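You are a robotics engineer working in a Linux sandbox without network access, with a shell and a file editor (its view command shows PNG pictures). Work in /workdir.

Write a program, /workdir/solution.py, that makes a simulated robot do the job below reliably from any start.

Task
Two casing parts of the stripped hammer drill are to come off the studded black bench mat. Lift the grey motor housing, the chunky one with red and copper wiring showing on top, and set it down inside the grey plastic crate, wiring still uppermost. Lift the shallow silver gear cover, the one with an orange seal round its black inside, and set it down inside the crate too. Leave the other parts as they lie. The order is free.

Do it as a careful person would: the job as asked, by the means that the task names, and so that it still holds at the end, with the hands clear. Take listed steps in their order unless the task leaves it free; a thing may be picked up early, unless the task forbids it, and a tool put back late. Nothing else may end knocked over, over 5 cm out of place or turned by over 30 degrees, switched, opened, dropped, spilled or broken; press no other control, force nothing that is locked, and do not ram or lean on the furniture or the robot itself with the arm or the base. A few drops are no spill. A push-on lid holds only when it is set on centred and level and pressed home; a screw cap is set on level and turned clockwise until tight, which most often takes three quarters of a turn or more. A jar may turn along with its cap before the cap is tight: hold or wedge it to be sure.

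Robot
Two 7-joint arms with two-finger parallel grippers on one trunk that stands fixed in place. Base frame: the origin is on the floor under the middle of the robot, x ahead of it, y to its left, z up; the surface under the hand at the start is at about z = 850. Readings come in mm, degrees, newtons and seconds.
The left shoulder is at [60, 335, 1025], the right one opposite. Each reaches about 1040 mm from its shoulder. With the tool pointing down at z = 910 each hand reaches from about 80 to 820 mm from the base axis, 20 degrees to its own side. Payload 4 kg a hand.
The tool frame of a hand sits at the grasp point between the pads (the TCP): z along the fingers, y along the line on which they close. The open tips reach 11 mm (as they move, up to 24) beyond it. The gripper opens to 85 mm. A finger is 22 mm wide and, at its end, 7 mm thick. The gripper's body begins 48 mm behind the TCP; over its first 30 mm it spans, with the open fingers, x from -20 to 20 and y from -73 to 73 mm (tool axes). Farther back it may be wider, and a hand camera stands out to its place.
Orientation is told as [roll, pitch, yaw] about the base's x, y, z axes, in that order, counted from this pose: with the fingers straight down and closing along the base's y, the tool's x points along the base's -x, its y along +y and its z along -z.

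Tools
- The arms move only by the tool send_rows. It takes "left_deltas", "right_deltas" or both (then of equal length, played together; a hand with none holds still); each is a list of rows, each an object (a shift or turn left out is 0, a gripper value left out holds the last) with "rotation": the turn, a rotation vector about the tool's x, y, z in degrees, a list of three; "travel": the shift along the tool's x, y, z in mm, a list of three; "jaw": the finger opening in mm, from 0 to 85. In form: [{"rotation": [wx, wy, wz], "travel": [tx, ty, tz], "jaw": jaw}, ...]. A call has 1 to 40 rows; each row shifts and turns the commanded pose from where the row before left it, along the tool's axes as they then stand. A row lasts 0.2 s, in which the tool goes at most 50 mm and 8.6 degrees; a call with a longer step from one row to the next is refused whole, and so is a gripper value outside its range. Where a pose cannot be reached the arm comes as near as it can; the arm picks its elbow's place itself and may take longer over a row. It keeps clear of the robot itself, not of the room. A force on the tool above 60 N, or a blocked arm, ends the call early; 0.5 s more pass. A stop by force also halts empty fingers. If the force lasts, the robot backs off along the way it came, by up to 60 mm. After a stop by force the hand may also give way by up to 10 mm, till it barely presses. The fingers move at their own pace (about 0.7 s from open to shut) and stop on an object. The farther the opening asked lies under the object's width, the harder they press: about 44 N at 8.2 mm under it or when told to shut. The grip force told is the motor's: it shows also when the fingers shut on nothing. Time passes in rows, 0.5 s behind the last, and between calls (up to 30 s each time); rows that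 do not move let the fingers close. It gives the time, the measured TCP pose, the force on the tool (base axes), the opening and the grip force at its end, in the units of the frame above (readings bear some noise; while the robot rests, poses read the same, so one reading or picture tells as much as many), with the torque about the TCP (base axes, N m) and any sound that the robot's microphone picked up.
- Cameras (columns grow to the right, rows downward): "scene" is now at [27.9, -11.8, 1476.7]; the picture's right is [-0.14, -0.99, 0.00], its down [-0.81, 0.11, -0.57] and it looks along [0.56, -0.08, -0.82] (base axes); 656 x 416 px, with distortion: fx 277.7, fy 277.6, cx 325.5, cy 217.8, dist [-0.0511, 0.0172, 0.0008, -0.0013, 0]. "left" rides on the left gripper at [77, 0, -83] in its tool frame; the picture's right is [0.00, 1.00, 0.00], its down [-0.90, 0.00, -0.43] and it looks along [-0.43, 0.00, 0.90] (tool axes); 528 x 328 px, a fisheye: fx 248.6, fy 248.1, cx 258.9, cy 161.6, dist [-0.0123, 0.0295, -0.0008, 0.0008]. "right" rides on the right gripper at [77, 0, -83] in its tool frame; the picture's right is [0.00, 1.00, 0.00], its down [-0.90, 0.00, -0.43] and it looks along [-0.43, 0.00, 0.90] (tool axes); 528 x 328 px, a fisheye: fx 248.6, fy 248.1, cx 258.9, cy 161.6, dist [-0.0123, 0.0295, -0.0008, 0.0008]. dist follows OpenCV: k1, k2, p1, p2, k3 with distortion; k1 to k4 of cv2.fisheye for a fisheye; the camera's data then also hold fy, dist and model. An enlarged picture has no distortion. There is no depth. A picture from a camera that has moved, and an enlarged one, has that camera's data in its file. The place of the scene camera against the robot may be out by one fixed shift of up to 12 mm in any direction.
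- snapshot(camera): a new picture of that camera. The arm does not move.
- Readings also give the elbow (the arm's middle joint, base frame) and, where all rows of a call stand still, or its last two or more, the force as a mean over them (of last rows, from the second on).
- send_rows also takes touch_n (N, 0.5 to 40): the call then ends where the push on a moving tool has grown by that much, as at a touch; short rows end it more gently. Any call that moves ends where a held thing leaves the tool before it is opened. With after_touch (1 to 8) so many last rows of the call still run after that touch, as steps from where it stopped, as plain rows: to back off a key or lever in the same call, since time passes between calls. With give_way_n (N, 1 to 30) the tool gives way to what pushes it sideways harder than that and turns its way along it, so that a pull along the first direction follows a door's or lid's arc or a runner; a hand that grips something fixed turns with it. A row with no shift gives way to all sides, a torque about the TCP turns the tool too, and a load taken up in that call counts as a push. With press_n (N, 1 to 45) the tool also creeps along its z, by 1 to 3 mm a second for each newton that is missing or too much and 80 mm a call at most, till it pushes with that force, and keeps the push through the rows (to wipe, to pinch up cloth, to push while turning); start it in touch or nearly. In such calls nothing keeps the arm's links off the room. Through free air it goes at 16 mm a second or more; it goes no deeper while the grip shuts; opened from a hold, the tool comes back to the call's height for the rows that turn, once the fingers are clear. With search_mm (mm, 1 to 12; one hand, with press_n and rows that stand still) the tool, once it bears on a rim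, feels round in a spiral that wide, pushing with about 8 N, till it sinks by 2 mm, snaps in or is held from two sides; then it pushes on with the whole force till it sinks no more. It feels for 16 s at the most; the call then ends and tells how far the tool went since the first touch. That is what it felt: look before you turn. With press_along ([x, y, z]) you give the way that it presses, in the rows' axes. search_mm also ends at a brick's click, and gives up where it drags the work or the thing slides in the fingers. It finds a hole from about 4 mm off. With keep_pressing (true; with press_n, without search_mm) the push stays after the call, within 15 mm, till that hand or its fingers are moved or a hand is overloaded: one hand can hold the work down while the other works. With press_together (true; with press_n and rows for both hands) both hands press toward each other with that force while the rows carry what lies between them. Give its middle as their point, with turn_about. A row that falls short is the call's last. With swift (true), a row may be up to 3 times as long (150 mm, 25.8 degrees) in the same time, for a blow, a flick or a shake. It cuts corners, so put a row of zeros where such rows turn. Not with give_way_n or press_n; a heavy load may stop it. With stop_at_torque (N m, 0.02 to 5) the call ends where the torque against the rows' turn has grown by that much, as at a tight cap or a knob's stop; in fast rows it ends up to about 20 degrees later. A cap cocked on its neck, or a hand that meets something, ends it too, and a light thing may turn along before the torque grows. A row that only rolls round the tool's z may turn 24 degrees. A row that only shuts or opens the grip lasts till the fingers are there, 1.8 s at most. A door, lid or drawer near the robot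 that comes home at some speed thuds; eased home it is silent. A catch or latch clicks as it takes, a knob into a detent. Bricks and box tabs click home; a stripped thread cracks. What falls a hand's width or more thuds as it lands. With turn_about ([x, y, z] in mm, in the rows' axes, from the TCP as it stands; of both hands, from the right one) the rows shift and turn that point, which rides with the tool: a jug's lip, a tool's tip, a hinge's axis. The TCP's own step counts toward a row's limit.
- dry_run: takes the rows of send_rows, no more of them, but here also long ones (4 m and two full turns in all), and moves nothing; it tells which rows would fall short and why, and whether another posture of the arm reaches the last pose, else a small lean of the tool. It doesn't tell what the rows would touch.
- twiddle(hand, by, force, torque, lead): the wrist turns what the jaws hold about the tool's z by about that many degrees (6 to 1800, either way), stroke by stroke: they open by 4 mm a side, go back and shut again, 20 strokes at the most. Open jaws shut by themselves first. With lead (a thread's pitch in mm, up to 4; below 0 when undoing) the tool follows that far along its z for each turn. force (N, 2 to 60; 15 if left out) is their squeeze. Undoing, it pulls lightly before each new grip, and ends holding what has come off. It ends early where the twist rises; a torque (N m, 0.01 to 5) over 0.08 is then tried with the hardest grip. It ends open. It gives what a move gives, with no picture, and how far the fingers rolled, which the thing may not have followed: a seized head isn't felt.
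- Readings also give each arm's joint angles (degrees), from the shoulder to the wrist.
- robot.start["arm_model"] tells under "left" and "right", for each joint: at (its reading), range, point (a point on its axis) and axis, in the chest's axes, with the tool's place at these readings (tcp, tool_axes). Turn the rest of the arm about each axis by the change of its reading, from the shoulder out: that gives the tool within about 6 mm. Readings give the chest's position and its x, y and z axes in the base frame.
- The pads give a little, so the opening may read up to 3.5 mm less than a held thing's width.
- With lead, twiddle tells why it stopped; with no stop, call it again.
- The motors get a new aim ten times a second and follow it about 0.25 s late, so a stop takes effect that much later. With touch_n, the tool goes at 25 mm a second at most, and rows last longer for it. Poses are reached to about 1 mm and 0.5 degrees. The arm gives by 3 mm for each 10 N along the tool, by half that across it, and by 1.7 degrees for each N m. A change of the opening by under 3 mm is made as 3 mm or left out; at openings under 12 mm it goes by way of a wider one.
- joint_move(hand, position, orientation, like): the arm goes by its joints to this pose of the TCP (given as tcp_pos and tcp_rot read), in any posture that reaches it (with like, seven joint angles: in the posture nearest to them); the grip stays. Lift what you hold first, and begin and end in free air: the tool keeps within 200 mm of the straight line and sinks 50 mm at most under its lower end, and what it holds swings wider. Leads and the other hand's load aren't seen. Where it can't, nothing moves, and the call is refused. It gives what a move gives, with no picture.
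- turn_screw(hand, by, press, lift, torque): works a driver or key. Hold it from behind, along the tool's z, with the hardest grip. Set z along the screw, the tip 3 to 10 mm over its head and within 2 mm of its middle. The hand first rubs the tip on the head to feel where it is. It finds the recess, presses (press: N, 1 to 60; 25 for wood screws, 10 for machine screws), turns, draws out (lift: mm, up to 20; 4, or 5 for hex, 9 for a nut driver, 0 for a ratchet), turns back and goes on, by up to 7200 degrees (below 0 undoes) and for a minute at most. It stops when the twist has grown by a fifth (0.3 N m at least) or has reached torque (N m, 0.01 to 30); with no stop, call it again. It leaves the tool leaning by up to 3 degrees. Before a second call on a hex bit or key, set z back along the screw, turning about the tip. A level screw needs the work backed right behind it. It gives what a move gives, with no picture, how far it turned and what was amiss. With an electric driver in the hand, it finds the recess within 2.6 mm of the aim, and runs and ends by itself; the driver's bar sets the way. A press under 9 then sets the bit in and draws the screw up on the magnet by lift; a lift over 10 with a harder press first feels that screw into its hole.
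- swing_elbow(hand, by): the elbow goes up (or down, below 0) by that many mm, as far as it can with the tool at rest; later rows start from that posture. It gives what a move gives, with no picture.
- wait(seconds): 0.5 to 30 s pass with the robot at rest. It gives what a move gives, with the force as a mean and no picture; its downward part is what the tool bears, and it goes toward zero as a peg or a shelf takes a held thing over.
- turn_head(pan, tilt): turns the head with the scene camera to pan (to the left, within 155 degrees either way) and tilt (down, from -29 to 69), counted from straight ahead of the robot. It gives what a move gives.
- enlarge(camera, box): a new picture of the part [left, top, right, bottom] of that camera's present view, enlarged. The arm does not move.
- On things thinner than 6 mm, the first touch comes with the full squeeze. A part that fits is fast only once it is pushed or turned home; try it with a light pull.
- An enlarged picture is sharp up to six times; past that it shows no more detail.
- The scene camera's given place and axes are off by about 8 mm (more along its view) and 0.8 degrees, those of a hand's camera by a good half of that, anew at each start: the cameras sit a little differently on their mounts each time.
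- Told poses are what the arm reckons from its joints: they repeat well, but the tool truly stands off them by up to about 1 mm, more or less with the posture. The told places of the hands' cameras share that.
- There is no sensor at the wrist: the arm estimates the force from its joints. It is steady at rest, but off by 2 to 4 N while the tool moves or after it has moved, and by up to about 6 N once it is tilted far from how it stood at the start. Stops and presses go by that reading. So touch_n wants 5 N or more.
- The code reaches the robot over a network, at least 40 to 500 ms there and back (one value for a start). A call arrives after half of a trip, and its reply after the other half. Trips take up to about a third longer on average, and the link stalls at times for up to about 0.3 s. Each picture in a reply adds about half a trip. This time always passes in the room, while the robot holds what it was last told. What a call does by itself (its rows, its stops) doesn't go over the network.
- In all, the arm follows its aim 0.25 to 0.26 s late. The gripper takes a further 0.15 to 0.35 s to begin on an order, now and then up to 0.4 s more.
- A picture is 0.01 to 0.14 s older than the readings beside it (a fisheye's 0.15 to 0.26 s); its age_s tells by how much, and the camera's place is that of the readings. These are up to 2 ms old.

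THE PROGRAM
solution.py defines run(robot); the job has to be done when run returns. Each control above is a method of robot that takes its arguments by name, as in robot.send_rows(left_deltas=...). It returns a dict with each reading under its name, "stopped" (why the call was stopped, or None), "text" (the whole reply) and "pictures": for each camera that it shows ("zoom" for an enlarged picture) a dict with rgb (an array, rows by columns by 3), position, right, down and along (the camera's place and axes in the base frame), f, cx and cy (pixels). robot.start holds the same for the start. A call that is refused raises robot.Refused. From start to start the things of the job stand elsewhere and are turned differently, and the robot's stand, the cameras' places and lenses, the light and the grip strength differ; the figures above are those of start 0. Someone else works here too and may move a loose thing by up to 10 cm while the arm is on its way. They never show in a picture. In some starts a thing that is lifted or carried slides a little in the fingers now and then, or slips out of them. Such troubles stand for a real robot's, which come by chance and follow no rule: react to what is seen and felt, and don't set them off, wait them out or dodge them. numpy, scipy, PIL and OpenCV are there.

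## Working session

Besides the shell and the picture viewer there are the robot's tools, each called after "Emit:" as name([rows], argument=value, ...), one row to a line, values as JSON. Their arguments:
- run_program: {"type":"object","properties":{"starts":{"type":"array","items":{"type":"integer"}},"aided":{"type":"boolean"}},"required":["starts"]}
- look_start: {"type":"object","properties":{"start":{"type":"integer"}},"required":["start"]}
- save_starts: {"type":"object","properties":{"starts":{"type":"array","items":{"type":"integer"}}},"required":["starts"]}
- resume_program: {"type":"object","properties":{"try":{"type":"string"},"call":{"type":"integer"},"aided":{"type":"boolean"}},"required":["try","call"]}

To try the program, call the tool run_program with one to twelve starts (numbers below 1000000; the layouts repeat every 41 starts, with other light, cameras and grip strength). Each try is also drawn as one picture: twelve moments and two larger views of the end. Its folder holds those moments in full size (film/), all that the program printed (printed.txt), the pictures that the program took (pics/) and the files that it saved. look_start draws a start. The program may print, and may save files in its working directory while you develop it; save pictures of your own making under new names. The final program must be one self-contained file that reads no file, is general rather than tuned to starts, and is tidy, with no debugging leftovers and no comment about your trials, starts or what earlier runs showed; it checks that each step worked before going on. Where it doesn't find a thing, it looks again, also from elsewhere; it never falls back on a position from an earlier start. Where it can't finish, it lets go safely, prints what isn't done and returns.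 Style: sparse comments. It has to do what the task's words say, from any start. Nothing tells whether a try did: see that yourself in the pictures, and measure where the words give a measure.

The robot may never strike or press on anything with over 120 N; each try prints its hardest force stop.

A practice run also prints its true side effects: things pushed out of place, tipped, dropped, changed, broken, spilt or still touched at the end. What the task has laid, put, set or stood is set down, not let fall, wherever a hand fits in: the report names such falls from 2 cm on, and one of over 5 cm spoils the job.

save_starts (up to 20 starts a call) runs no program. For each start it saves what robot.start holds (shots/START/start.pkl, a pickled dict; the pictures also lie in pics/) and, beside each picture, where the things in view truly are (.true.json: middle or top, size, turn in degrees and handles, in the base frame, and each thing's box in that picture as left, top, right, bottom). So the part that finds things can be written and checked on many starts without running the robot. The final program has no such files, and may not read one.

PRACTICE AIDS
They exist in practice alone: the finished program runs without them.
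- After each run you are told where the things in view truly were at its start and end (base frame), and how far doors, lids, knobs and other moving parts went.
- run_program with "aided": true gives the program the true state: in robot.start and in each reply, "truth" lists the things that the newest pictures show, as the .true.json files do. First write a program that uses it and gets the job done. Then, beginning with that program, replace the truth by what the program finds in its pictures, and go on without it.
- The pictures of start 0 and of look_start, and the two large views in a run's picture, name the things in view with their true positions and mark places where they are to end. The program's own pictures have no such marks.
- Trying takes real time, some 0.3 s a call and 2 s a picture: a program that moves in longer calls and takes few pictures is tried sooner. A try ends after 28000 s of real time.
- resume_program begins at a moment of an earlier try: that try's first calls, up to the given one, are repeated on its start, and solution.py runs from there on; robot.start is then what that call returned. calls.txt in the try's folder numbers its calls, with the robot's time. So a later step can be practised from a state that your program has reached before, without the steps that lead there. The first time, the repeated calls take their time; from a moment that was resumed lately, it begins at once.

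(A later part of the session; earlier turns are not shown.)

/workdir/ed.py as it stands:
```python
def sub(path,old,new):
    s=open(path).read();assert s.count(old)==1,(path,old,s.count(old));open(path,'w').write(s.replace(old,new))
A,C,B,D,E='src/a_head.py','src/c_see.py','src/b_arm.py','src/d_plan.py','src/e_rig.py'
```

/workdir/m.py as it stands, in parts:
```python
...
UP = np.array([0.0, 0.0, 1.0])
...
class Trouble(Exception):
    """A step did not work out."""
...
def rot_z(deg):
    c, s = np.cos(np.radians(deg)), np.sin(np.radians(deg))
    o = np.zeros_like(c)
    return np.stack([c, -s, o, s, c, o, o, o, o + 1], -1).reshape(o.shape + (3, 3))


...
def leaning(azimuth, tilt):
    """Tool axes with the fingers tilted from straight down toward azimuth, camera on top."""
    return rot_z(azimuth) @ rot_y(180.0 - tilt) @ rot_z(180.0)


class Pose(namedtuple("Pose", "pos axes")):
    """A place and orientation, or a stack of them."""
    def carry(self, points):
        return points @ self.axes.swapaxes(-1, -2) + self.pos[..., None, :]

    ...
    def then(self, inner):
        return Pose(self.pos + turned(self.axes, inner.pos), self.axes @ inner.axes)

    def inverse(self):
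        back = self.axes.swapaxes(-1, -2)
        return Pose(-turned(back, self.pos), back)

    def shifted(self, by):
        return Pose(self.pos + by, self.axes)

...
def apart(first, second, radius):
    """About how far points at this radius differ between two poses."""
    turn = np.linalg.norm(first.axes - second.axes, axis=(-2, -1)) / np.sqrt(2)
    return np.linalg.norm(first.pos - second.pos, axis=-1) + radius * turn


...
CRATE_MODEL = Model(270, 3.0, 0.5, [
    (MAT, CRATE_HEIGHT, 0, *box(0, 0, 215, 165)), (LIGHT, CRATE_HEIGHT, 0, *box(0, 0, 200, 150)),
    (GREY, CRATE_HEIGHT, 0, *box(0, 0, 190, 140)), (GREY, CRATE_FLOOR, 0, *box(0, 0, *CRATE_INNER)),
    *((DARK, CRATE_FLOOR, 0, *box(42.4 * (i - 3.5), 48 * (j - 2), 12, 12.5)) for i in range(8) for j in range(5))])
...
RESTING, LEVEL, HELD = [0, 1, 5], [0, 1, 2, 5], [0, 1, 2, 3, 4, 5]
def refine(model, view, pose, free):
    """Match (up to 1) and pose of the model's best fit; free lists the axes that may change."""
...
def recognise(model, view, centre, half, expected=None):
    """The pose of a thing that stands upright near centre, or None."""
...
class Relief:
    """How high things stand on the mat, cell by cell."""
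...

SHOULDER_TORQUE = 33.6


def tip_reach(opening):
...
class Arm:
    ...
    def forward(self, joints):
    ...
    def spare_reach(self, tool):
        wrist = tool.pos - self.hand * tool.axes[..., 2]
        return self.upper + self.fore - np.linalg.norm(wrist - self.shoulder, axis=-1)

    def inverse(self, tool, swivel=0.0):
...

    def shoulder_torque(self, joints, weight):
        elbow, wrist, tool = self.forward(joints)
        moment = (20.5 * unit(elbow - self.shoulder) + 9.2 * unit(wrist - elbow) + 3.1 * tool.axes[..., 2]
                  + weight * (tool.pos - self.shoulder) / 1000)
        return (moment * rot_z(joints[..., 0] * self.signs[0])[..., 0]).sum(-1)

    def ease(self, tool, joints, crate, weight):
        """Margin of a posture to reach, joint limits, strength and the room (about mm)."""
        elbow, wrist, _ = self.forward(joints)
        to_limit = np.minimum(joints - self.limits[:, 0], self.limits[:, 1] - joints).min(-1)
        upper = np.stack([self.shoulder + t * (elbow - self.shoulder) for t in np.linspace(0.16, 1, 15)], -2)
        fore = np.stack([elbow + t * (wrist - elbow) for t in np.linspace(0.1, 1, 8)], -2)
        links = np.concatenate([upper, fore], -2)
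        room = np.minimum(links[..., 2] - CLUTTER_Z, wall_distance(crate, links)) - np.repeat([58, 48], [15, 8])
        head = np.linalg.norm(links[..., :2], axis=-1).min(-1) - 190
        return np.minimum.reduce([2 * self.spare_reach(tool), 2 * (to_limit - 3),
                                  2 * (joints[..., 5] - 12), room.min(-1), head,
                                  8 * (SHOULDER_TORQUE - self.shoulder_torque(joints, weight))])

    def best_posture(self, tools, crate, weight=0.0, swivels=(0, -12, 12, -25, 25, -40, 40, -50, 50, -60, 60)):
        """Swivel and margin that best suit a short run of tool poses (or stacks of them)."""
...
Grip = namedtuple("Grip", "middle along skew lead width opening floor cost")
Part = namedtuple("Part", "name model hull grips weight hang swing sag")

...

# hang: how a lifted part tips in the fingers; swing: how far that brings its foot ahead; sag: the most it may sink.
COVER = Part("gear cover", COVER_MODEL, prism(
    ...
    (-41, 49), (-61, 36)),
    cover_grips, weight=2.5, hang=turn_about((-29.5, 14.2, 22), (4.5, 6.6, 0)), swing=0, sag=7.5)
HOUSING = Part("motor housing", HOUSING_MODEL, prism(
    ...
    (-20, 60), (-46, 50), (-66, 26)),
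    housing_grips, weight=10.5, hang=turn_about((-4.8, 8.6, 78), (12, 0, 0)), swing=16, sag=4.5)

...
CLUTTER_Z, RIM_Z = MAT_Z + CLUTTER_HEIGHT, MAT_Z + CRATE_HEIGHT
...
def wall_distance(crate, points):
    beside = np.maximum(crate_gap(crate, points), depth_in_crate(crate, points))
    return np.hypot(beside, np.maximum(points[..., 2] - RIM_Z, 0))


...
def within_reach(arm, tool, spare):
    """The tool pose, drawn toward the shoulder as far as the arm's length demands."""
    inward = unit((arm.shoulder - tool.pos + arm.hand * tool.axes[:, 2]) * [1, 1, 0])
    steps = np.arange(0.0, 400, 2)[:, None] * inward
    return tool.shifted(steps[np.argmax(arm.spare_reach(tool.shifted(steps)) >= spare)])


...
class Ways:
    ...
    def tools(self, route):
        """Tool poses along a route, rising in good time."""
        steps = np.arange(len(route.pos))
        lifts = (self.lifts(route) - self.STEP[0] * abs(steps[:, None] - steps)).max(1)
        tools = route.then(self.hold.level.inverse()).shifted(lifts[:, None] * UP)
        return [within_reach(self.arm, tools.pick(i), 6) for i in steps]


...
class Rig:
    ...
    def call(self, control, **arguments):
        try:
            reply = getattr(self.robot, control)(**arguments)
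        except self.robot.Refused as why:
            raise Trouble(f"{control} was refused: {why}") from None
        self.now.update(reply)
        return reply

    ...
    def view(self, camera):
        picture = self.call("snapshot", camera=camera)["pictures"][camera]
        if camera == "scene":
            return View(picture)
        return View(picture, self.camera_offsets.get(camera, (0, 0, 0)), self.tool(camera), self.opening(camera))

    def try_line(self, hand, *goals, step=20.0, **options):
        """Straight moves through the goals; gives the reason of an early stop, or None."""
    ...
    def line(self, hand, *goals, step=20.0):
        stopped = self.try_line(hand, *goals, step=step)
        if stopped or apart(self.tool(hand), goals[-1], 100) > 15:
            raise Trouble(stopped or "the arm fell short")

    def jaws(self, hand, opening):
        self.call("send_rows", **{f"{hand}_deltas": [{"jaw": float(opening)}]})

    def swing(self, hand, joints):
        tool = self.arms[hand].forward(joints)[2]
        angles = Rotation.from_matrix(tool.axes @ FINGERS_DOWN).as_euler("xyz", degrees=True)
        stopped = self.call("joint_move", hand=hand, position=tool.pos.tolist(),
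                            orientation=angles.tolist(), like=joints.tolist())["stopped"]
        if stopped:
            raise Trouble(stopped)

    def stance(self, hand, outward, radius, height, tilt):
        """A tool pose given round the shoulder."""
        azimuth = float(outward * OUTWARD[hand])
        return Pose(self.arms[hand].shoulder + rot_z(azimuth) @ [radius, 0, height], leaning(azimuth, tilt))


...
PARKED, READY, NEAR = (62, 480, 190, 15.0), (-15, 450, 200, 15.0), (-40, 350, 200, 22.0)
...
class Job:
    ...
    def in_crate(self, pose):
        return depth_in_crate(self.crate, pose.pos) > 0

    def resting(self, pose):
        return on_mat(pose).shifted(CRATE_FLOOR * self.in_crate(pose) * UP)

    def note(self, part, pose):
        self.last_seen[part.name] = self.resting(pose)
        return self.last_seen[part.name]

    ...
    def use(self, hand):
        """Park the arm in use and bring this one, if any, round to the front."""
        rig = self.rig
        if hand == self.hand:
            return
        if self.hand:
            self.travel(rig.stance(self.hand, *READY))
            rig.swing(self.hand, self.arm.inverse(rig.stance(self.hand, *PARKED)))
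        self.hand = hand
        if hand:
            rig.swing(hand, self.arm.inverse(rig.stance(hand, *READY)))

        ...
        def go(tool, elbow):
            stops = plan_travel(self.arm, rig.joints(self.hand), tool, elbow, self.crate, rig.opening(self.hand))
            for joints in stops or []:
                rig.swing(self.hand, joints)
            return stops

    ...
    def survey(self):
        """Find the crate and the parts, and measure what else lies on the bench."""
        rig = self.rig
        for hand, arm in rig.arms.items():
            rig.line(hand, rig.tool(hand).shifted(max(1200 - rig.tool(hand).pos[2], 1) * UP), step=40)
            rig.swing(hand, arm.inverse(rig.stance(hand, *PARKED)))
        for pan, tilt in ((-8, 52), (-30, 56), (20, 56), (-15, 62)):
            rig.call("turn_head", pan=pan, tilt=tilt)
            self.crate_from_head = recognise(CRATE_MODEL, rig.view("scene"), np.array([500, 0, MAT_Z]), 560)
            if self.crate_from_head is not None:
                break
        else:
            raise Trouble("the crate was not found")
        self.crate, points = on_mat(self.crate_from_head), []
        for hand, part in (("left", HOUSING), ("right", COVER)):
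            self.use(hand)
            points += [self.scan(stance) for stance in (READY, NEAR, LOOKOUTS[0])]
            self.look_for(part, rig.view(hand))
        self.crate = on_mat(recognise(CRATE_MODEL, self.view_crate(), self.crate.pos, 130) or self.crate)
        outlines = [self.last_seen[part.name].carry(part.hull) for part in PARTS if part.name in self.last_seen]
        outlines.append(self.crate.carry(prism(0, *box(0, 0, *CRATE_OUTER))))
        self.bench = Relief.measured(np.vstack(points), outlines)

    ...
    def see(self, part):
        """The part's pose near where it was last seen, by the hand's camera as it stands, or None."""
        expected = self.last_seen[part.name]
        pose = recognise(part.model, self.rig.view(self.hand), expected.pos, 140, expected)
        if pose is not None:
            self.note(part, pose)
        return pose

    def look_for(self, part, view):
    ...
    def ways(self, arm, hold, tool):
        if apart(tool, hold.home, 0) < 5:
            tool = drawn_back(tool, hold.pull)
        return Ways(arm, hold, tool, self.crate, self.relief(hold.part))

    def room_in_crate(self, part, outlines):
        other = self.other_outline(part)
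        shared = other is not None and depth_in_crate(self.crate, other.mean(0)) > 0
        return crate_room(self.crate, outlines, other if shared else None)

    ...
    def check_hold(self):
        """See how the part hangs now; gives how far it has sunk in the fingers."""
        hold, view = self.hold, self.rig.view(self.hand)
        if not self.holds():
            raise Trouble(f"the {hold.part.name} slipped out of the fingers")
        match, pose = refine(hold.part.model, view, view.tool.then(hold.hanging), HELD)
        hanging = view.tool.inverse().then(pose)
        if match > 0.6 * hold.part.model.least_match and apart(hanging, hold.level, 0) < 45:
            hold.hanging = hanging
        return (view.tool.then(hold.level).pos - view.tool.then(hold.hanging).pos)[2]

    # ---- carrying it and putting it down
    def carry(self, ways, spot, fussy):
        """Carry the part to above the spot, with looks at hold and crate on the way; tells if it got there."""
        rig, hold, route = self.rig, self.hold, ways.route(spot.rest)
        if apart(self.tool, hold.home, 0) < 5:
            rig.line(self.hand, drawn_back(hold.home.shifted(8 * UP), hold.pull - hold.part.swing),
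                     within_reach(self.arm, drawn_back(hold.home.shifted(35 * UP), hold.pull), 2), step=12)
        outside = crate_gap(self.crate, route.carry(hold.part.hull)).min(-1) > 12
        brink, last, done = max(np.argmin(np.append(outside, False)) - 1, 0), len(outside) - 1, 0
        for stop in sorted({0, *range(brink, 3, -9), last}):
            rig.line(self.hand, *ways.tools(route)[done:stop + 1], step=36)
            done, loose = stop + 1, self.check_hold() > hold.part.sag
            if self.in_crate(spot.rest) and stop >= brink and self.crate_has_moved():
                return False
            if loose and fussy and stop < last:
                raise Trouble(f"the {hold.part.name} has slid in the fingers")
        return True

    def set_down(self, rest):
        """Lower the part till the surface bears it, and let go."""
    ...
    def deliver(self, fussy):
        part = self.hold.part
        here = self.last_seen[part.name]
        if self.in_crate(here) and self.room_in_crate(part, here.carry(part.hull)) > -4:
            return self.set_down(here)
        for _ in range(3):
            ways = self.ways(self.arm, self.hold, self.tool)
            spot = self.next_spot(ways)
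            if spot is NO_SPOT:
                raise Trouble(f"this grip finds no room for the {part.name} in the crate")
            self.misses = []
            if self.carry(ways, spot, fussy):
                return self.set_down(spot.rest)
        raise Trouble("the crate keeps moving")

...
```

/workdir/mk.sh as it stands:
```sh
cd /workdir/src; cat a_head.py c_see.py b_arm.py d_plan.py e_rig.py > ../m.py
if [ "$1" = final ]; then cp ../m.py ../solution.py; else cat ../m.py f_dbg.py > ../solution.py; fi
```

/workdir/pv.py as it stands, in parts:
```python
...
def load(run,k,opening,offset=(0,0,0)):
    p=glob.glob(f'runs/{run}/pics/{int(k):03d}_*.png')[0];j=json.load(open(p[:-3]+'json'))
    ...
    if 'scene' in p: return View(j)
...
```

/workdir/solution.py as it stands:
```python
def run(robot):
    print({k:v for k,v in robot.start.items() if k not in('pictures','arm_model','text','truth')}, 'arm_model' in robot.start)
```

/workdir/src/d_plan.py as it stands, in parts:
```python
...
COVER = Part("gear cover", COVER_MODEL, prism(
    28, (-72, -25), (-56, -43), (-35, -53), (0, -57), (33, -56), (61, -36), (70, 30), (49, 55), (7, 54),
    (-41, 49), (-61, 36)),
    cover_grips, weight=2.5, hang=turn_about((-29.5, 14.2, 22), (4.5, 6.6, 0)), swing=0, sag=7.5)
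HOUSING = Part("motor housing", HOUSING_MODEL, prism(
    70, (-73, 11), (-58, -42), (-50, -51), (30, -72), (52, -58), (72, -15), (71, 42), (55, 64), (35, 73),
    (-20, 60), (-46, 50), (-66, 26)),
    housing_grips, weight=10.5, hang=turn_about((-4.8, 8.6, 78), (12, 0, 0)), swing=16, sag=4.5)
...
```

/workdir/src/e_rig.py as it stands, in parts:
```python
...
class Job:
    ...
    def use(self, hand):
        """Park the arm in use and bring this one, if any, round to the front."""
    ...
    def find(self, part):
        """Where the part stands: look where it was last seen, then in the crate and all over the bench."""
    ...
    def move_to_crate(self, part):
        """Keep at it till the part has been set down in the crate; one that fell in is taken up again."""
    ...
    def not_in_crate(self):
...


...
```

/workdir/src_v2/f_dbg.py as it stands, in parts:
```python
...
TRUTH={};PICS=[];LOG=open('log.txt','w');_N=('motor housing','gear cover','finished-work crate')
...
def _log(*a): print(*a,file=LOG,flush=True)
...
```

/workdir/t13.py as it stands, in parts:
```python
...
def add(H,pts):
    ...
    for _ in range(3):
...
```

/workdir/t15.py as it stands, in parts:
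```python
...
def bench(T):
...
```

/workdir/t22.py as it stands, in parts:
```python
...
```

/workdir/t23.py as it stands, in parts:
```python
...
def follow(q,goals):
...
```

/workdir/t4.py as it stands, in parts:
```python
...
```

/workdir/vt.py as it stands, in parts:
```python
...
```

View /workdir/v/a.png

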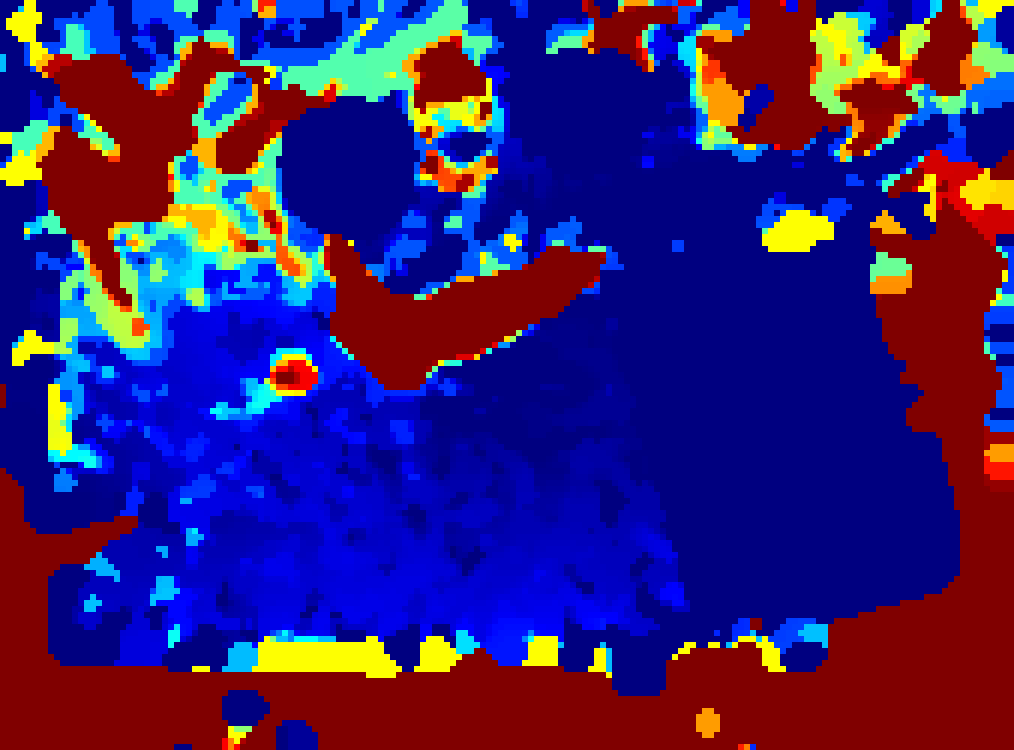

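```bash
cd /workdir && python - <<'E'
import json,glob,collections,numpy as np,re
S=set()
for p in glob.glob('shots/*/pics/*.true.json'):
    j=json.load(open(p))
    for t in (j if isinstance(j,list) else j['things']):
        if t['name'].startswith('press'): S.add((t['name'],*t['centre'],str(t.get('size'))))
print(sorted(S))
Z=collections.defaultdict(list)
for f in glob.glob('runs/03[2-9]*/log.txt'):
    cal=set();hand=None;z=0
    for l in open(f):
        m=re.match(r'[\d.]+ \w+ (left|right) \[[-\d.]+, [-\d.]+, ([\d.]+)\]',l)
        if m: hand,z=m[1],float(m[2])
        if 'calibrate' in l: cal=set(re.findall("'(left|right)'",l))
        m=re.match(r'   saw (gear|motor) +\[.*?\] \(\[[-\d.]+, [-\d.]+, ([\d.]+)\]',l)
        if m and hand in cal:
            h=float(m[2])-850;h-=12*(h>7)
            Z[m[1],'near' if z<(930 if m[1]=='gear' else 975) else 'far'].append(h)
for k,v in Z.items(): print(k,len(v),np.percentile(v,[0,5,50,95,100]).round(1))
E
cat t15.py; cat ed.py
```

```text
[('press lever', 707.0, -720.0, 1176.0, 'None'), ('press lever', 707.0, -670.0, 1176.0, 'None'), ('press ram', 640.0, -670.0, 1042.0, 'None'), ('press ram', 640.0, -620.0, 1042.0, 'None'), ('press ram', 640.0, -570.0, 1042.0, 'None'), ('press ram', 690.0, -670.0, 1042.0, 'None'), ('press ram', 690.0, -620.0, 1042.0, 'None'), ('press ram', 690.0, -570.0, 1042.0, 'None'), ('press ram', 740.0, -620.0, 1042.0, 'None'), ('press ram', 740.0, -570.0, 1042.0, 'None')]
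('gear', 'far') 49 [-1.8 -0.7  0.1  3.5  4.3]
('gear', 'near') 35 [-2.2 -1.5 -0.6  0.6  1.1]
('motor', 'far') 67 [-2.8 -1.8  0.2  2.   3.1]
('motor', 'near') 37 [-2.8 -2.1 -0.1  1.7  3.5]
# offline plan over all layouts
from vt import *
from t4 import load,pose
from t13 import disp,colz
import sys
from multiprocessing import Pool
class FakeRig:
    def __init__(s,st): s.arms={h:Arm(st,h) for h in OUTWARD};s.t=None
    def tool(s,h): return s.t
def bench(T):
    pts=pickle.load(open('runs/032_start0/surf.pkl','rb'));_,T0=load(0)
    out=[pose(T0[p.name]).carry(p.hull) for p in PARTS]+[pose(T0['finished-work crate']).carry(prism(0,*box(0,0,*CRATE_OUTER)))]
    R=Relief.measured(pts,out);H=R.heights.copy();P=R.PLACES
    H[(P[...,0]<560)&(P[...,0]>190)&(P[...,1]<220)&(P[...,1]>-600)&(H>95)]=0
    d=(pose(T['motor housing']).pos-pose(T0['motor housing']).pos)[:2]/8
    return Relief(ndimage.shift(H,d,order=0,mode='nearest'))
def one(s):
    st,T=load(s)
    if 'motor housing' not in T or 'finished-work crate' not in T or 'gear cover' not in T: return None
    j=Job.__new__(Job);j.rig=FakeRig(st);j.hand='right';j.hold=None;j.misses=[];j.crate=on_mat(pose(T['finished-work crate']));j.bench=bench(T)
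    j.last_seen={p.name:on_mat(pose(T[p.name])) for p in PARTS}
    im=cv2.resize(disp(colz(j.bench.heights.T))//2,None,fx=3,fy=3,interpolation=cv2.INTER_NEAREST)
    px=lambda p:np.int32(np.stack([(650-p[...,1])/8*3,(1100-p[...,0])/8*3],-1))
    cv2.polylines(im,[px(j.crate.carry(prism(0,*box(0,0,*CRATE_OUTER))))],True,(255,255,255),1)
    txt=f'{s:2d}'
    for part in PARTS:
        txt+=' || '
        try:
          for k in range(7):
            p=j.last_seen[part.name];pk=j.choose_pick(part,p);g=pk.grip;j.hand=pk.arm.name
            txt+=f'{j.hand[0]}{pk.tilt:.0f}'
            if g.skew:
                pv=Pose(np.array([*g.middle,0]),np.eye(3));j.note(part,p.then(pv).then(Pose(np.zeros(3),rot_z(g.skew*0.75))).then(pv.inverse()));txt+='s ';continue
            j.rig.t=p.then(grip_pose(g,pk.tilt,g.width,g.floor));j.hold=Hold(part,pk,j.rig.t,p)
            t=time.time();w=j.ways(pk.arm,j.hold,j.rig.t);sp=j.next_spot(w);r=w.route(sp.rest);tl=w.tools(r)
            TL=Pose(np.array([t.pos for t in tl]),np.array([t.axes for t in tl]));mg=pk.arm.best_posture([TL],j.crate,part.weight)[1]
            rim=(wall_distance(j.crate,r.carry(part.hull)).min(-1)<5);L=np.linalg.norm(np.diff(r.pos,axis=0),axis=1)
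            txt+=f'>({sp.rest.pos[0]:.0f},{sp.rest.pos[1]:.0f}) m{sp.margin:.0f} r{sp.risk:.0f} L{L.sum():.0f} pm{mg.min():.0f} '
            cv2.polylines(im,[px(r.pos)],False,(0,255,255) if part is COVER else (255,128,255),2)
            for q in(p,sp.rest): cv2.polylines(im,[px(q.carry(part.hull))],True,(0,255,255) if part is COVER else (255,128,255),1)
            for t_,q in zip(tl[::3],r.pos[::3]): cv2.line(im,tuple(px(t_.pos).tolist()),tuple(px(t_.pos-40*unit(t_.axes[:,2]*[1,1,0])).tolist()),(255,255,255),1)
            j.note(part,sp.rest);j.hold=None
            if j.in_crate(sp.rest): break
        except (Trouble,Hopeless) as e: txt+='TROUBLE '+str(e)
    cv2.putText(im,str(s),(5,25),0,0.8,(255,255,255),2)
    return txt,im[20:350,40:490]
if __name__=='__main__':
    S=[int(a) for a in sys.argv[1:]] or [s for s in range(40) if s!=20]
    R=[r for r in Pool(2).map(one,S) if r]
    for r in R: print(r[0])
    pickle.dump(R,open('v/plans.pkl','wb'));mont.mont([r[1].copy() for r in R[:12]],4,'v/a.png',1)
def sub(path,old,new):
    s=open(path).read();assert s.count(old)==1,(path,old,s.count(old));open(path,'w').write(s.replace(old,new))
A,C,B,D,E='src/a_head.py','src/c_see.py','src/b_arm.py','src/d_plan.py','src/e_rig.py'
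```

```bash
cd /workdir && cat > e40.py <<'E'
from ed import *
sub(B,'''SHOULDER_TORQUE = 33.6
''','''SHOULDER_TORQUE = 33.6
TALL_TOOLS = (610, -530)  # the bench's far right corner, beyond this x and y, is kept clear of
''')
sub(B,'''    def shoulder_torque(self, joints, weight):
''','''    def follow(self, joints, goal):
        """The posture after a short straight move, in which the joints turn as little as they can."""
        def offsets(start, end):
            turn = Rotation.from_matrix(end.axes @ start.axes.T).as_rotvec(degrees=True)
            return np.concatenate([end.pos - start.pos, 3 * turn], -1)

        for left in range(8, 0, -1):
            tool = self.forward(joints)[2]
            slopes = offsets(tool, self.forward(joints + np.eye(7))[2])
            joints = joints + slopes @ np.linalg.solve(slopes.T @ slopes + 0.02 * np.eye(6), offsets(tool, goal) / left)
        return joints

    def shoulder_torque(self, joints, weight):
''')
sub(B,'''    def ease(self, tool, joints, crate, weight):
        """Margin of a posture to reach, joint limits, strength and the room (about mm)."""
        elbow, wrist, _ = self.forward(joints)
        to_limit = np.minimum(joints - self.limits[:, 0], self.limits[:, 1] - joints).min(-1)
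        upper = np.stack([self.shoulder + t * (elbow - self.shoulder) for t in np.linspace(0.16, 1, 15)], -2)
        fore = np.stack([elbow + t * (wrist - elbow) for t in np.linspace(0.1, 1, 8)], -2)
        links = np.concatenate([upper, fore], -2)
        room = np.minimum(links[..., 2] - CLUTTER_Z, wall_distance(crate, links)) - np.repeat([58, 48], [15, 8])
        head = np.linalg.norm(links[..., :2], axis=-1).min(-1) - 190
        return np.minimum.reduce([2 * self.spare_reach(tool), 2 * (to_limit - 3),
                                  2 * (joints[..., 5] - 12), room.min(-1), head,
                                  8 * (SHOULDER_TORQUE - self.shoulder_torque(joints, weight))])
''','''    def room(self, joints, crate):
        """How far the links stay from crate, clutter, tall tools and the robot's head."""
        elbow, wrist, tool = self.forward(joints)
        upper = np.stack([self.shoulder + t * (elbow - self.shoulder) for t in np.linspace(0.16, 1, 15)], -2)
        fore = np.stack([elbow + t * (wrist - elbow) for t in np.linspace(0.1, 1, 8)], -2)
        links = np.concatenate([upper, fore], -2)
        below = np.minimum(links[..., 2] - CLUTTER_Z, wall_distance(crate, links)) - np.repeat([58, 48], [15, 8])
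        head = np.linalg.norm(links[..., :2], axis=-1) - 190
        hand = np.stack([wrist, (wrist + tool.pos) / 2], -2)
        corner = np.linalg.norm(np.maximum((hand[..., :2] - TALL_TOOLS) * [-1, 1], 0), axis=-1) - 48
        return np.concatenate([below, head, corner], -1).min(-1)

    def ease(self, tool, joints, crate, weight):
        """Margin of a posture to reach, joint limits, strength and the room (about mm)."""
        to_limit = np.minimum(joints - self.limits[:, 0], self.limits[:, 1] - joints).min(-1)
        return np.minimum.reduce([2 * self.spare_reach(tool), 2 * (to_limit - 3),
                                  2 * (joints[..., 5] - 12), self.room(joints, crate),
                                  8 * (SHOULDER_TORQUE - self.shoulder_torque(joints, weight))])
''')
sub(D,'"name model hull grips weight hang swing sag"','"name model hull grips weight hang swing"')
sub(D,"# hang: how a lifted part tips in the fingers; swing: how far that brings its foot ahead; sag: the most it may sink.","# hang: how a lifted part tips in the fingers; swing: how far that brings its foot ahead.")
sub(D,", swing=0, sag=7.5)",", swing=0)")
sub(D,", swing=16, sag=4.5)",", swing=16)")

sub(E,'''    def jaws(self, hand, opening):
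''','''    def rise(self, hand):
        """Raise the hand to where it is clear of all that stands on the bench."""
        tool = self.tool(hand)
        self.try_line(hand, within_reach(self.arms[hand], tool.shifted(max(1200 - tool.pos[2], 1) * UP), 20), step=40)

    def jaws(self, hand, opening):
''')
sub(E,'''            rig.line(hand, rig.tool(hand).shifted(max(1200 - rig.tool(hand).pos[2], 1) * UP), step=40)
''','''            rig.rise(hand)
''')
sub(E,'''        rig = self.rig
        if swivel is None:
            swivel = self.arm.best_posture([goal], self.crate)[0]
        if not (go(goal, swivel) or go(rig.stance(self.hand, *READY), 0.0) and go(goal, swivel)):
            raise Trouble("there is no clear way for the arm")
''','''        rig, ready = self.rig, self.rig.stance(self.hand, *READY)
        if swivel is None:
            swivel = self.arm.best_posture([goal], self.crate)[0]
        if go(goal, swivel):
            return
        if not go(ready, 0.0):
            rig.rise(self.hand)
            rig.swing(self.hand, self.arm.inverse(ready))
        if not go(goal, swivel):
            raise Trouble("there is no clear way for the arm")

    def glide(self, goals):
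        """Move through the goals. The elbow sinks as the hand turns, so raise it before it comes too low."""
        rig, arm, leg = self.rig, self.arm, []
        joints = rig.joints(self.hand)
        for goal in goals:
            joints = arm.follow(joints, goal)
            if arm.room(joints, self.crate) < min(20, arm.room(arm.inverse(goal), self.crate) - 4):
                if leg:
                    rig.line(self.hand, *leg, step=36)
                rig.call("swing_elbow", hand=self.hand, by=300)
                joints, leg = arm.follow(rig.joints(self.hand), goal), []
            leg.append(goal)
        rig.line(self.hand, *leg, step=36)
''')
sub(E,'''            rig.line(self.hand, *ways.tools(route)[done:stop + 1], step=36)
            done, loose = stop + 1, self.check_hold() > hold.part.sag
''','''            self.glide(ways.tools(route)[done:stop + 1])
            done, loose = stop + 1, self.check_hold() > 4.5
''')
sub(E,'''        return (view.tool.then(hold.level).pos - view.tool.then(hold.hanging).pos)[2]
''','''        pinched = np.array([[*hold.grip.middle, hold.grip.floor + 5]])
        return (view.tool.then(hold.level).carry(pinched) - view.tool.then(hold.hanging).carry(pinched))[0, 2]
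''')
sub(E,'''        expected = self.last_seen[part.name]
        pose = recognise(part.model, self.rig.view(self.hand), expected.pos, 140, expected)
        if pose is not None:
            self.note(part, pose)
        return pose
''','''        view, expected = self.rig.view(self.hand), self.last_seen[part.name]
        pose = recognise(part.model, view, expected.pos, 140, expected)
        if pose is not None:
            raised = pose.pos[2] - self.note(part, pose).pos[2]
            if raised > 3.5 and self.hand in self.rig.camera_offsets:  # it lies aslant on something
                self.last_seen[part.name] = refine(part.model, view, pose, HELD)[1]
        return pose
''')
sub(E,'''        if self.in_crate(here) and self.room_in_crate(part, here.carry(part.hull)) > -4:
            return self.set_down(here)
''','''        if self.in_crate(here) and self.room_in_crate(part, here.carry(part.hull)) > -4:
            self.rig.line(self.hand, self.tool.shifted(100 * UP))
            self.check_hold()
            return self.set_down(self.resting(here))
''')
E
python e40.py && sh mk.sh && awk 'length>120 {print FILENAME": "FNR": "length}' m.py; cat > t24.py <<'E'
from t22 import *
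import time
arm=A['right'];crate=Pose(np.array([406,-349,850.]),rot_z(2.))
a=Pose(np.array([977,-161,965.]),leaning(5.,52.));b=Pose(np.array([796,-300,967.]),leaning(66.,52.))
q=arm.inverse(a);t0=time.time()
for t in np.linspace(0,1,8):
    g=Pose(a.pos+t**.5*(b.pos-a.pos),leaning(5+61*t**2,52.));q=arm.follow(q,g)
    print(np.round(q),round(swivel(arm,q)[0]),round(float(apart(arm.forward(q)[2],g,100)),1),arm.room(q,crate).round(),arm.room(arm.inverse(g),crate).round())
print(time.time()-t0, arm.room(np.array([-36.7,76.1,-82.8,48.8,31.8,63.3,62.6]),crate))
E
python t24.py
```

```text
[ 12.  64.   0.  35.  12.  29. -15.] 0 0.0 11.0 11.0
[  8.  51.  -2.  64.  12.  13. -12.] -1 0.4 37.0 37.0
[  0.  47. -10.  72.  13.   9.  -6.] -8 0.3 44.0 45.0
[-12.  47. -24.  77.  17.   8.   4.] -18 0.5 47.0 48.0
[-25.  51. -42.  78.  20.  13.  17.] -32 0.6 45.0 49.0
[-36.  58. -58.  74.  23.  24.  32.] -48 0.5 36.0 47.0
[-40.  66. -70.  65.  23.  42.  50.] -62 0.4 6.0 6.0
[-36.  73. -76.  46.  22.  67.  67.] -71 0.5 -41.0 -41.0
0.03146672248840332 -28.360568848299295
```

```bash
cd /workdir && cat >> t24.py <<'E'
import m
m.TALL_TOOLS=(5000,-5000)
print(arm.room(np.array([-36.7,76.1,-82.8,48.8,31.8,63.3,62.6]),crate))
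q=arm.inverse(a)
for t in np.linspace(0,1,8):
    g=Pose(a.pos+t**.5*(b.pos-a.pos),leaning(5+61*t**2,52.));q=arm.follow(q,g)
    print(round(swivel(arm,q)[0]),arm.room(q,crate).round(),arm.room(arm.inverse(g),crate).round())
E
python t24.py | tail -9; time python t15.py
```

```text
-9.458169155202086
0 11.0 11.0
-1 37.0 37.0
-8 44.0 45.0
-18 47.0 48.0
-32 45.0 49.0
-48 36.0 47.0
-62 20.0 40.0
-71 -1.0 23.0
 0 || l46s r36s r36>(360,-420) m27 r315 L620 pm17  || l36>(410,20) m32 r526 L808 pm13 l10>(350,-230) m16 r305 L272 pm11 
 1 || r44>(470,-420) m30 r317 L596 pm13  || l52>(450,20) m34 r533 L792 pm22 r10>(440,-250) m30 r314 L285 pm51 
 2 || r22s r26>(498,-358) m31 r320 L489 pm28  || l24>(340,-303) m29 r511 L1170 pm20 
 3 || r18s r22>(310,-420) m27 r314 L567 pm27  || l24>(360,-260) m29 r496 L1092 pm16 
 4 || r36s r36>(497,-378) m23 r299 L471 pm24  || l36>(370,-60) m31 r537 L899 pm19 r10>(325,-360) m31 r315 L319 pm31 
 5 || r42s r42>(564,-462) m30 r347 L554 pm11  || l52>(450,-140) m30 r550 L952 pm7 r10>(407,-403) m30 r309 L277 pm30 
 6 || r30s r26s r28>(360,-420) m31 r321 L611 pm23  || l36>(410,20) m32 r526 L808 pm13 l10>(350,-230) m16 r305 L272 pm11 
 7 || r34s r38>(333,-433) m27 r323 L695 pm25  || l36>(390,0) m28 r535 L867 pm13 l10>(333,-253) m26 r337 L281 pm10 
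 8 || l52s r40s r40>(399,-391) m33 r323 L637 pm18  || l50>(370,40) m27 r537 L870 pm17 l10>(353,-223) m35 r314 L280 pm10 
 9 || r48s r44s r42>(543,-397) m23 r301 L513 pm11  || l52>(470,-80) m30 r546 L894 pm7 r10>(375,-371) m29 r317 L327 pm34 
10 || l46>(488,-356) m24 r310 L543 pm8  || l34>(390,-40) m32 r538 L906 pm20 r10>(327,-359) m31 r317 L343 pm32 
11 || l48>(432,-336) m30 r303 L513 pm4  || l36>(350,-60) m34 r538 L908 pm13 r10>(283,-356) m26 r364 L325 pm35 
12 || r16>(350,-470) m31 r309 L563 pm27  || l26>(320,-310) m31 r492 L1098 pm14 
13 || r36s r38>(393,-381) m33 r316 L630 pm25  || l54>(390,60) m33 r524 L751 pm14 l10>(359,-210) m31 r300 L292 pm17 
14 || r20>(410,-470) m33 r311 L567 pm27  || l40>(410,-20) m31 r521 L798 pm12 r10>(380,-300) m30 r315 L310 pm27 
15 || r34>(531,-468) m31 r321 L498 pm13  || l40>(390,-160) m31 r540 L940 pm12 r10>(371,-483) m31 r311 L342 pm39 
16 || l42>(630,-280) m30 r368 L302 pm14 r10>(359,-447) m30 r293 L373 pm43  || l36>(370,0) m30 r530 L841 pm10 l10>(293,-255) m16 r306 L281 pm10 
17 || r42s r46>(530,-329) m20 r303 L505 pm16  || l34>(410,0) m37 r533 L864 pm20 r10>(368,-277) m32 r315 L290 pm56 
18 || r24>(310,-420) m29 r318 L613 pm14  || l24>(360,-260) m31 r496 L1092 pm16 
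19 || r46s r46>(400,-420) m25 r320 L656 pm7  || l52>(450,20) m34 r533 L792 pm22 r10>(450,-250) m31 r314 L285 pm51 
21 || r36s r36>(350,-420) m31 r323 L619 pm23  || l24>(320,-260) m31 r492 L1098 pm16 
22 || r26>(360,-420) m31 r314 L601 pm22  || l36>(410,20) m32 r526 L808 pm13 l10>(350,-230) m16 r305 L272 pm12 
23 || r34>(360,-420) m31 r329 L630 pm25  || l36>(410,20) m32 r526 L808 pm13 l10>(350,-230) m16 r305 L272 pm11 
24 || r48s r54>(613,-416) m15 r337 L464 pm4  || l52>(450,-100) m32 r547 L912 pm7 r10>(440,-390) m31 r305 L307 pm34 
25 || r20s l36>(630,-220) m22 r358 L220 pm19 l18>(320,-190) m26 r281 L321 pm12  || l24>(350,80) m34 r520 L784 pm20 r10>(350,-350) m30 r542 L480 pm48 
26 || r18s l40>(690,-220) m19 r356 L210 pm12 r10>(420,-370) m31 r285 L357 pm40  || l36>(410,80) m32 r521 L784 pm10 l10>(370,-200) m35 r311 L287 pm15 
27 || r30>(522,-339) m31 r297 L418 pm25  || l36>(450,-60) m30 r537 L880 pm20 r10>(352,-330) m29 r322 L316 pm57 
28 || r28>(406,-443) m33 r320 L633 pm24  || l34>(410,0) m37 r533 L864 pm20 r10>(373,-273) m31 r312 L286 pm56 
29 || r28s r22s r36s r36>(410,-420) m27 r314 L600 pm19  || l52>(450,20) m34 r533 L792 pm22 r10>(450,-250) m31 r314 L285 pm51 
30 || r34>(483,-411) m29 r326 L512 pm28  || l36>(450,-80) m29 r540 L901 pm20 r10>(329,-352) m31 r319 L324 pm44 
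31 || r42>(589,-401) m30 r317 L441 pm11  || l52>(470,-100) m32 r549 L914 pm7 r10>(423,-380) m31 r315 L318 pm33 
32 || r36>(400,-420) m31 r310 L583 pm25  || l36>(410,20) m32 r526 L808 pm13 l10>(350,-230) m16 r305 L272 pm11 
33 || r16>(410,-470) m33 r305 L534 pm32  || l40>(410,-20) m31 r521 L798 pm12 r10>(380,-300) m30 r315 L310 pm27 
34 || r42>(360,-420) m27 r315 L625 pm14  || l36>(410,20) m32 r526 L808 pm13 l10>(350,-230) m16 r305 L272 pm11 
35 || l32s l42s l42>(252,-323) m27 r327 L588 pm13  || l26>(305,-164) m31 r481 L952 pm14 
36 || r50s r50s r48>(790,-260) m22 r356 L223 pm14 r22>(496,-336) m31 r276 L313 pm26  || l52>(430,-40) m34 r540 L877 pm25 r10>(336,-351) m32 r350 L354 pm31 
37 || r36s r38>(406,-381) m33 r314 L573 pm25  || l54>(390,60) m33 r524 L751 pm14 l10>(387,-212) m26 r299 L287 pm10 
38 || r34>(495,-440) m24 r322 L509 pm23  || l36>(390,-120) m30 r543 L949 pm19 r10>(324,-419) m30 r316 L320 pm35 
39 || r34s r38>(360,-420) m27 r317 L613 pm23  || l36>(410,20) m32 r526 L808 pm13 l10>(350,-230) m16 r305 L272 pm11 
real	4m29.637s
user	7m14.877s
sys	0m40.197s
```

```bash
cd /workdir && cat > res.py <<'E'
import sys
hand,crate,cover,housing=sys.argv[1:5]
open('solution.py','a').write(f'''

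def run(robot):
    for t in robot.start.get('truth') or []: TRUTH[t['name']]=t
    job=Job(robot);rig=job.rig;job.hand={hand!r}
    P=lambda x,y,a:Pose(np.array([x,y,850.]),rot_z(float(a)))
    _log(rig.joints(job.hand))
    job.crate=P({crate});job.bench=Relief(np.load('/workdir/runs/039_start106/bench.npy'))
    job.crate_from_head=recognise(CRATE_MODEL,rig.view('scene'),job.crate.pos,130,job.crate)
    job.note(COVER,P({cover}));job.note(HOUSING,P({housing}))
    try:
        job.find(HOUSING);job.move_to_crate(HOUSING);print([p.name for p in job.not_in_crate()]);job.use(None)
    finally: _pk.dump(PICS,open('pics.pkl','wb'))
''')
E
sh mk.sh; python res.py left 497,-397,10 586,-355,111 584,408,-99; tail -15 solution.py
```

```text
    try: _run(robot)
    finally: _pk.dump(PICS,open('pics.pkl','wb'))


def run(robot):
    for t in robot.start.get('truth') or []: TRUTH[t['name']]=t
    job=Job(robot);rig=job.rig;job.hand='left'
    P=lambda x,y,a:Pose(np.array([x,y,850.]),rot_z(float(a)))
    _log(rig.joints(job.hand))
    job.crate=P(497,-397,10);job.bench=Relief(np.load('/workdir/runs/039_start106/bench.npy'))
    job.crate_from_head=recognise(CRATE_MODEL,rig.view('scene'),job.crate.pos,130,job.crate)
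    job.note(COVER,P(586,-355,111));job.note(HOUSING,P(584,408,-99))
    try:
        job.find(HOUSING);job.move_to_crate(HOUSING);print([p.name for p in job.not_in_crate()]);job.use(None)
    finally: _pk.dump(PICS,open('pics.pkl','wb'))
```

Emit:
resume_program(try="040_start113", call=141, aided=true)

```text
start 113: the program ran to its end; ended at 731 s after 194 calls; force stops 0; side effects: none; picture: runs/043_start113/film.png
truly, at the start (base frame, mm): motor housing middle [872.0, 186.0, 894.0], turned -90.0 degrees; parts crate top [497.0, -397.0, 862.0], turned 10.0 degrees; gear cover middle [907.0, -137.0, 865.0], turned 166.0 degrees; hammer cord middle [630.0, 426.0, 862.0]; finished-work crate middle [497.0, -397.0, 935.0], turned 10.0 degrees; small digital scale tare button middle [439.0, 635.0, 759.0], slid to -0.0 (shut 0.0, open 2.0); small digital scale middle [525.0, 690.0, 749.0], turned -90.0 degrees; cord clamp middle [704.0, 380.0, 853.0], turned -90.0 degrees; hammer plug middle [587.0, 265.0, 866.0], turned -60.0 degrees; oval bearing flange middle [789.0, 359.0, 856.0], turned -90.0 degrees; wired suppressor middle [815.0, 395.0, 857.0], turned -90.0 degrees
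truly, at the end (base frame, mm): motor housing middle [583.0, 406.0, 902.0], turned -98.0 degrees; parts crate top [497.0, -397.0, 862.0], turned 10.0 degrees; gear cover middle [586.0, -355.0, 877.0], turned 111.0 degrees; scorched armature middle [370.0, -850.0, 871.0], turned -90.0 degrees; grease brush middle [295.0, -870.0, 858.0], turned -90.0 degrees; new armature middle [445.0, -850.0, 871.0], turned -90.0 degrees; face gear middle [455.0, -660.0, 857.0], turned -90.0 degrees
truly, parts that move: small digital scale tare button slides from 0 (shut) to 2 (open) mm: -0 at the start, -0 to -0 on the way, -0 at the end; crank gear in the case turns from 0 (shut) to 360 (open) degrees: -0 at the start, -0 to -0 on the way, -0 at the end; hammer armature turns from 0 (shut) to 360 (open) degrees: -0 at the start, -0 to -0 on the way, -0 at the end; bit case lid turns from 0 (shut) to 170 (open) degrees: -0 at the start, -0 to -0 on the way, -0 at the end; press ram slides from 0 (shut) to 32 (open) mm: 0 at the start, 0 to 0 on the way, 0 at the end; press lever turns from 0 (shut) to 140 (open) degrees: -0 at the start, -0 to -0 on the way, -0 at the end; sander switch slides from 0 (shut) to 7 (open) mm: 0 at the start, 0 to 0 on the way, 0 at the end; hammer trigger slides from 0 (shut) to 5 (open) mm: -0 at the start, -0 to -0 on the way, -0 at the end
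motor housing: the fingers did not seat on the motor housing
motor housing: the fingers did not seat on the motor housing
motor housing: the fingers did not seat on the motor housing
motor housing: the fingers did not seat on the motor housing
motor housing: the fingers did not seat on the motor housing
motor housing: the fingers did not seat on the motor housing
motor housing: the fingers did not seat on the motor housing
motor housing: the fingers did not seat on the motor housing
motor housing: the fingers did not seat on the motor housing
motor housing: the fingers did not seat on the motor housing
motor housing: the fingers did not seat on the motor housing
motor housing: the fingers did not seat on the motor housing
motor housing: the fingers did not seat on the motor housing
motor housing: the fingers did not seat on the motor housing
motor housing: the fingers did not seat on the motor housing
motor housing: the fingers did not seat on the motor housing
['motor housing']
```

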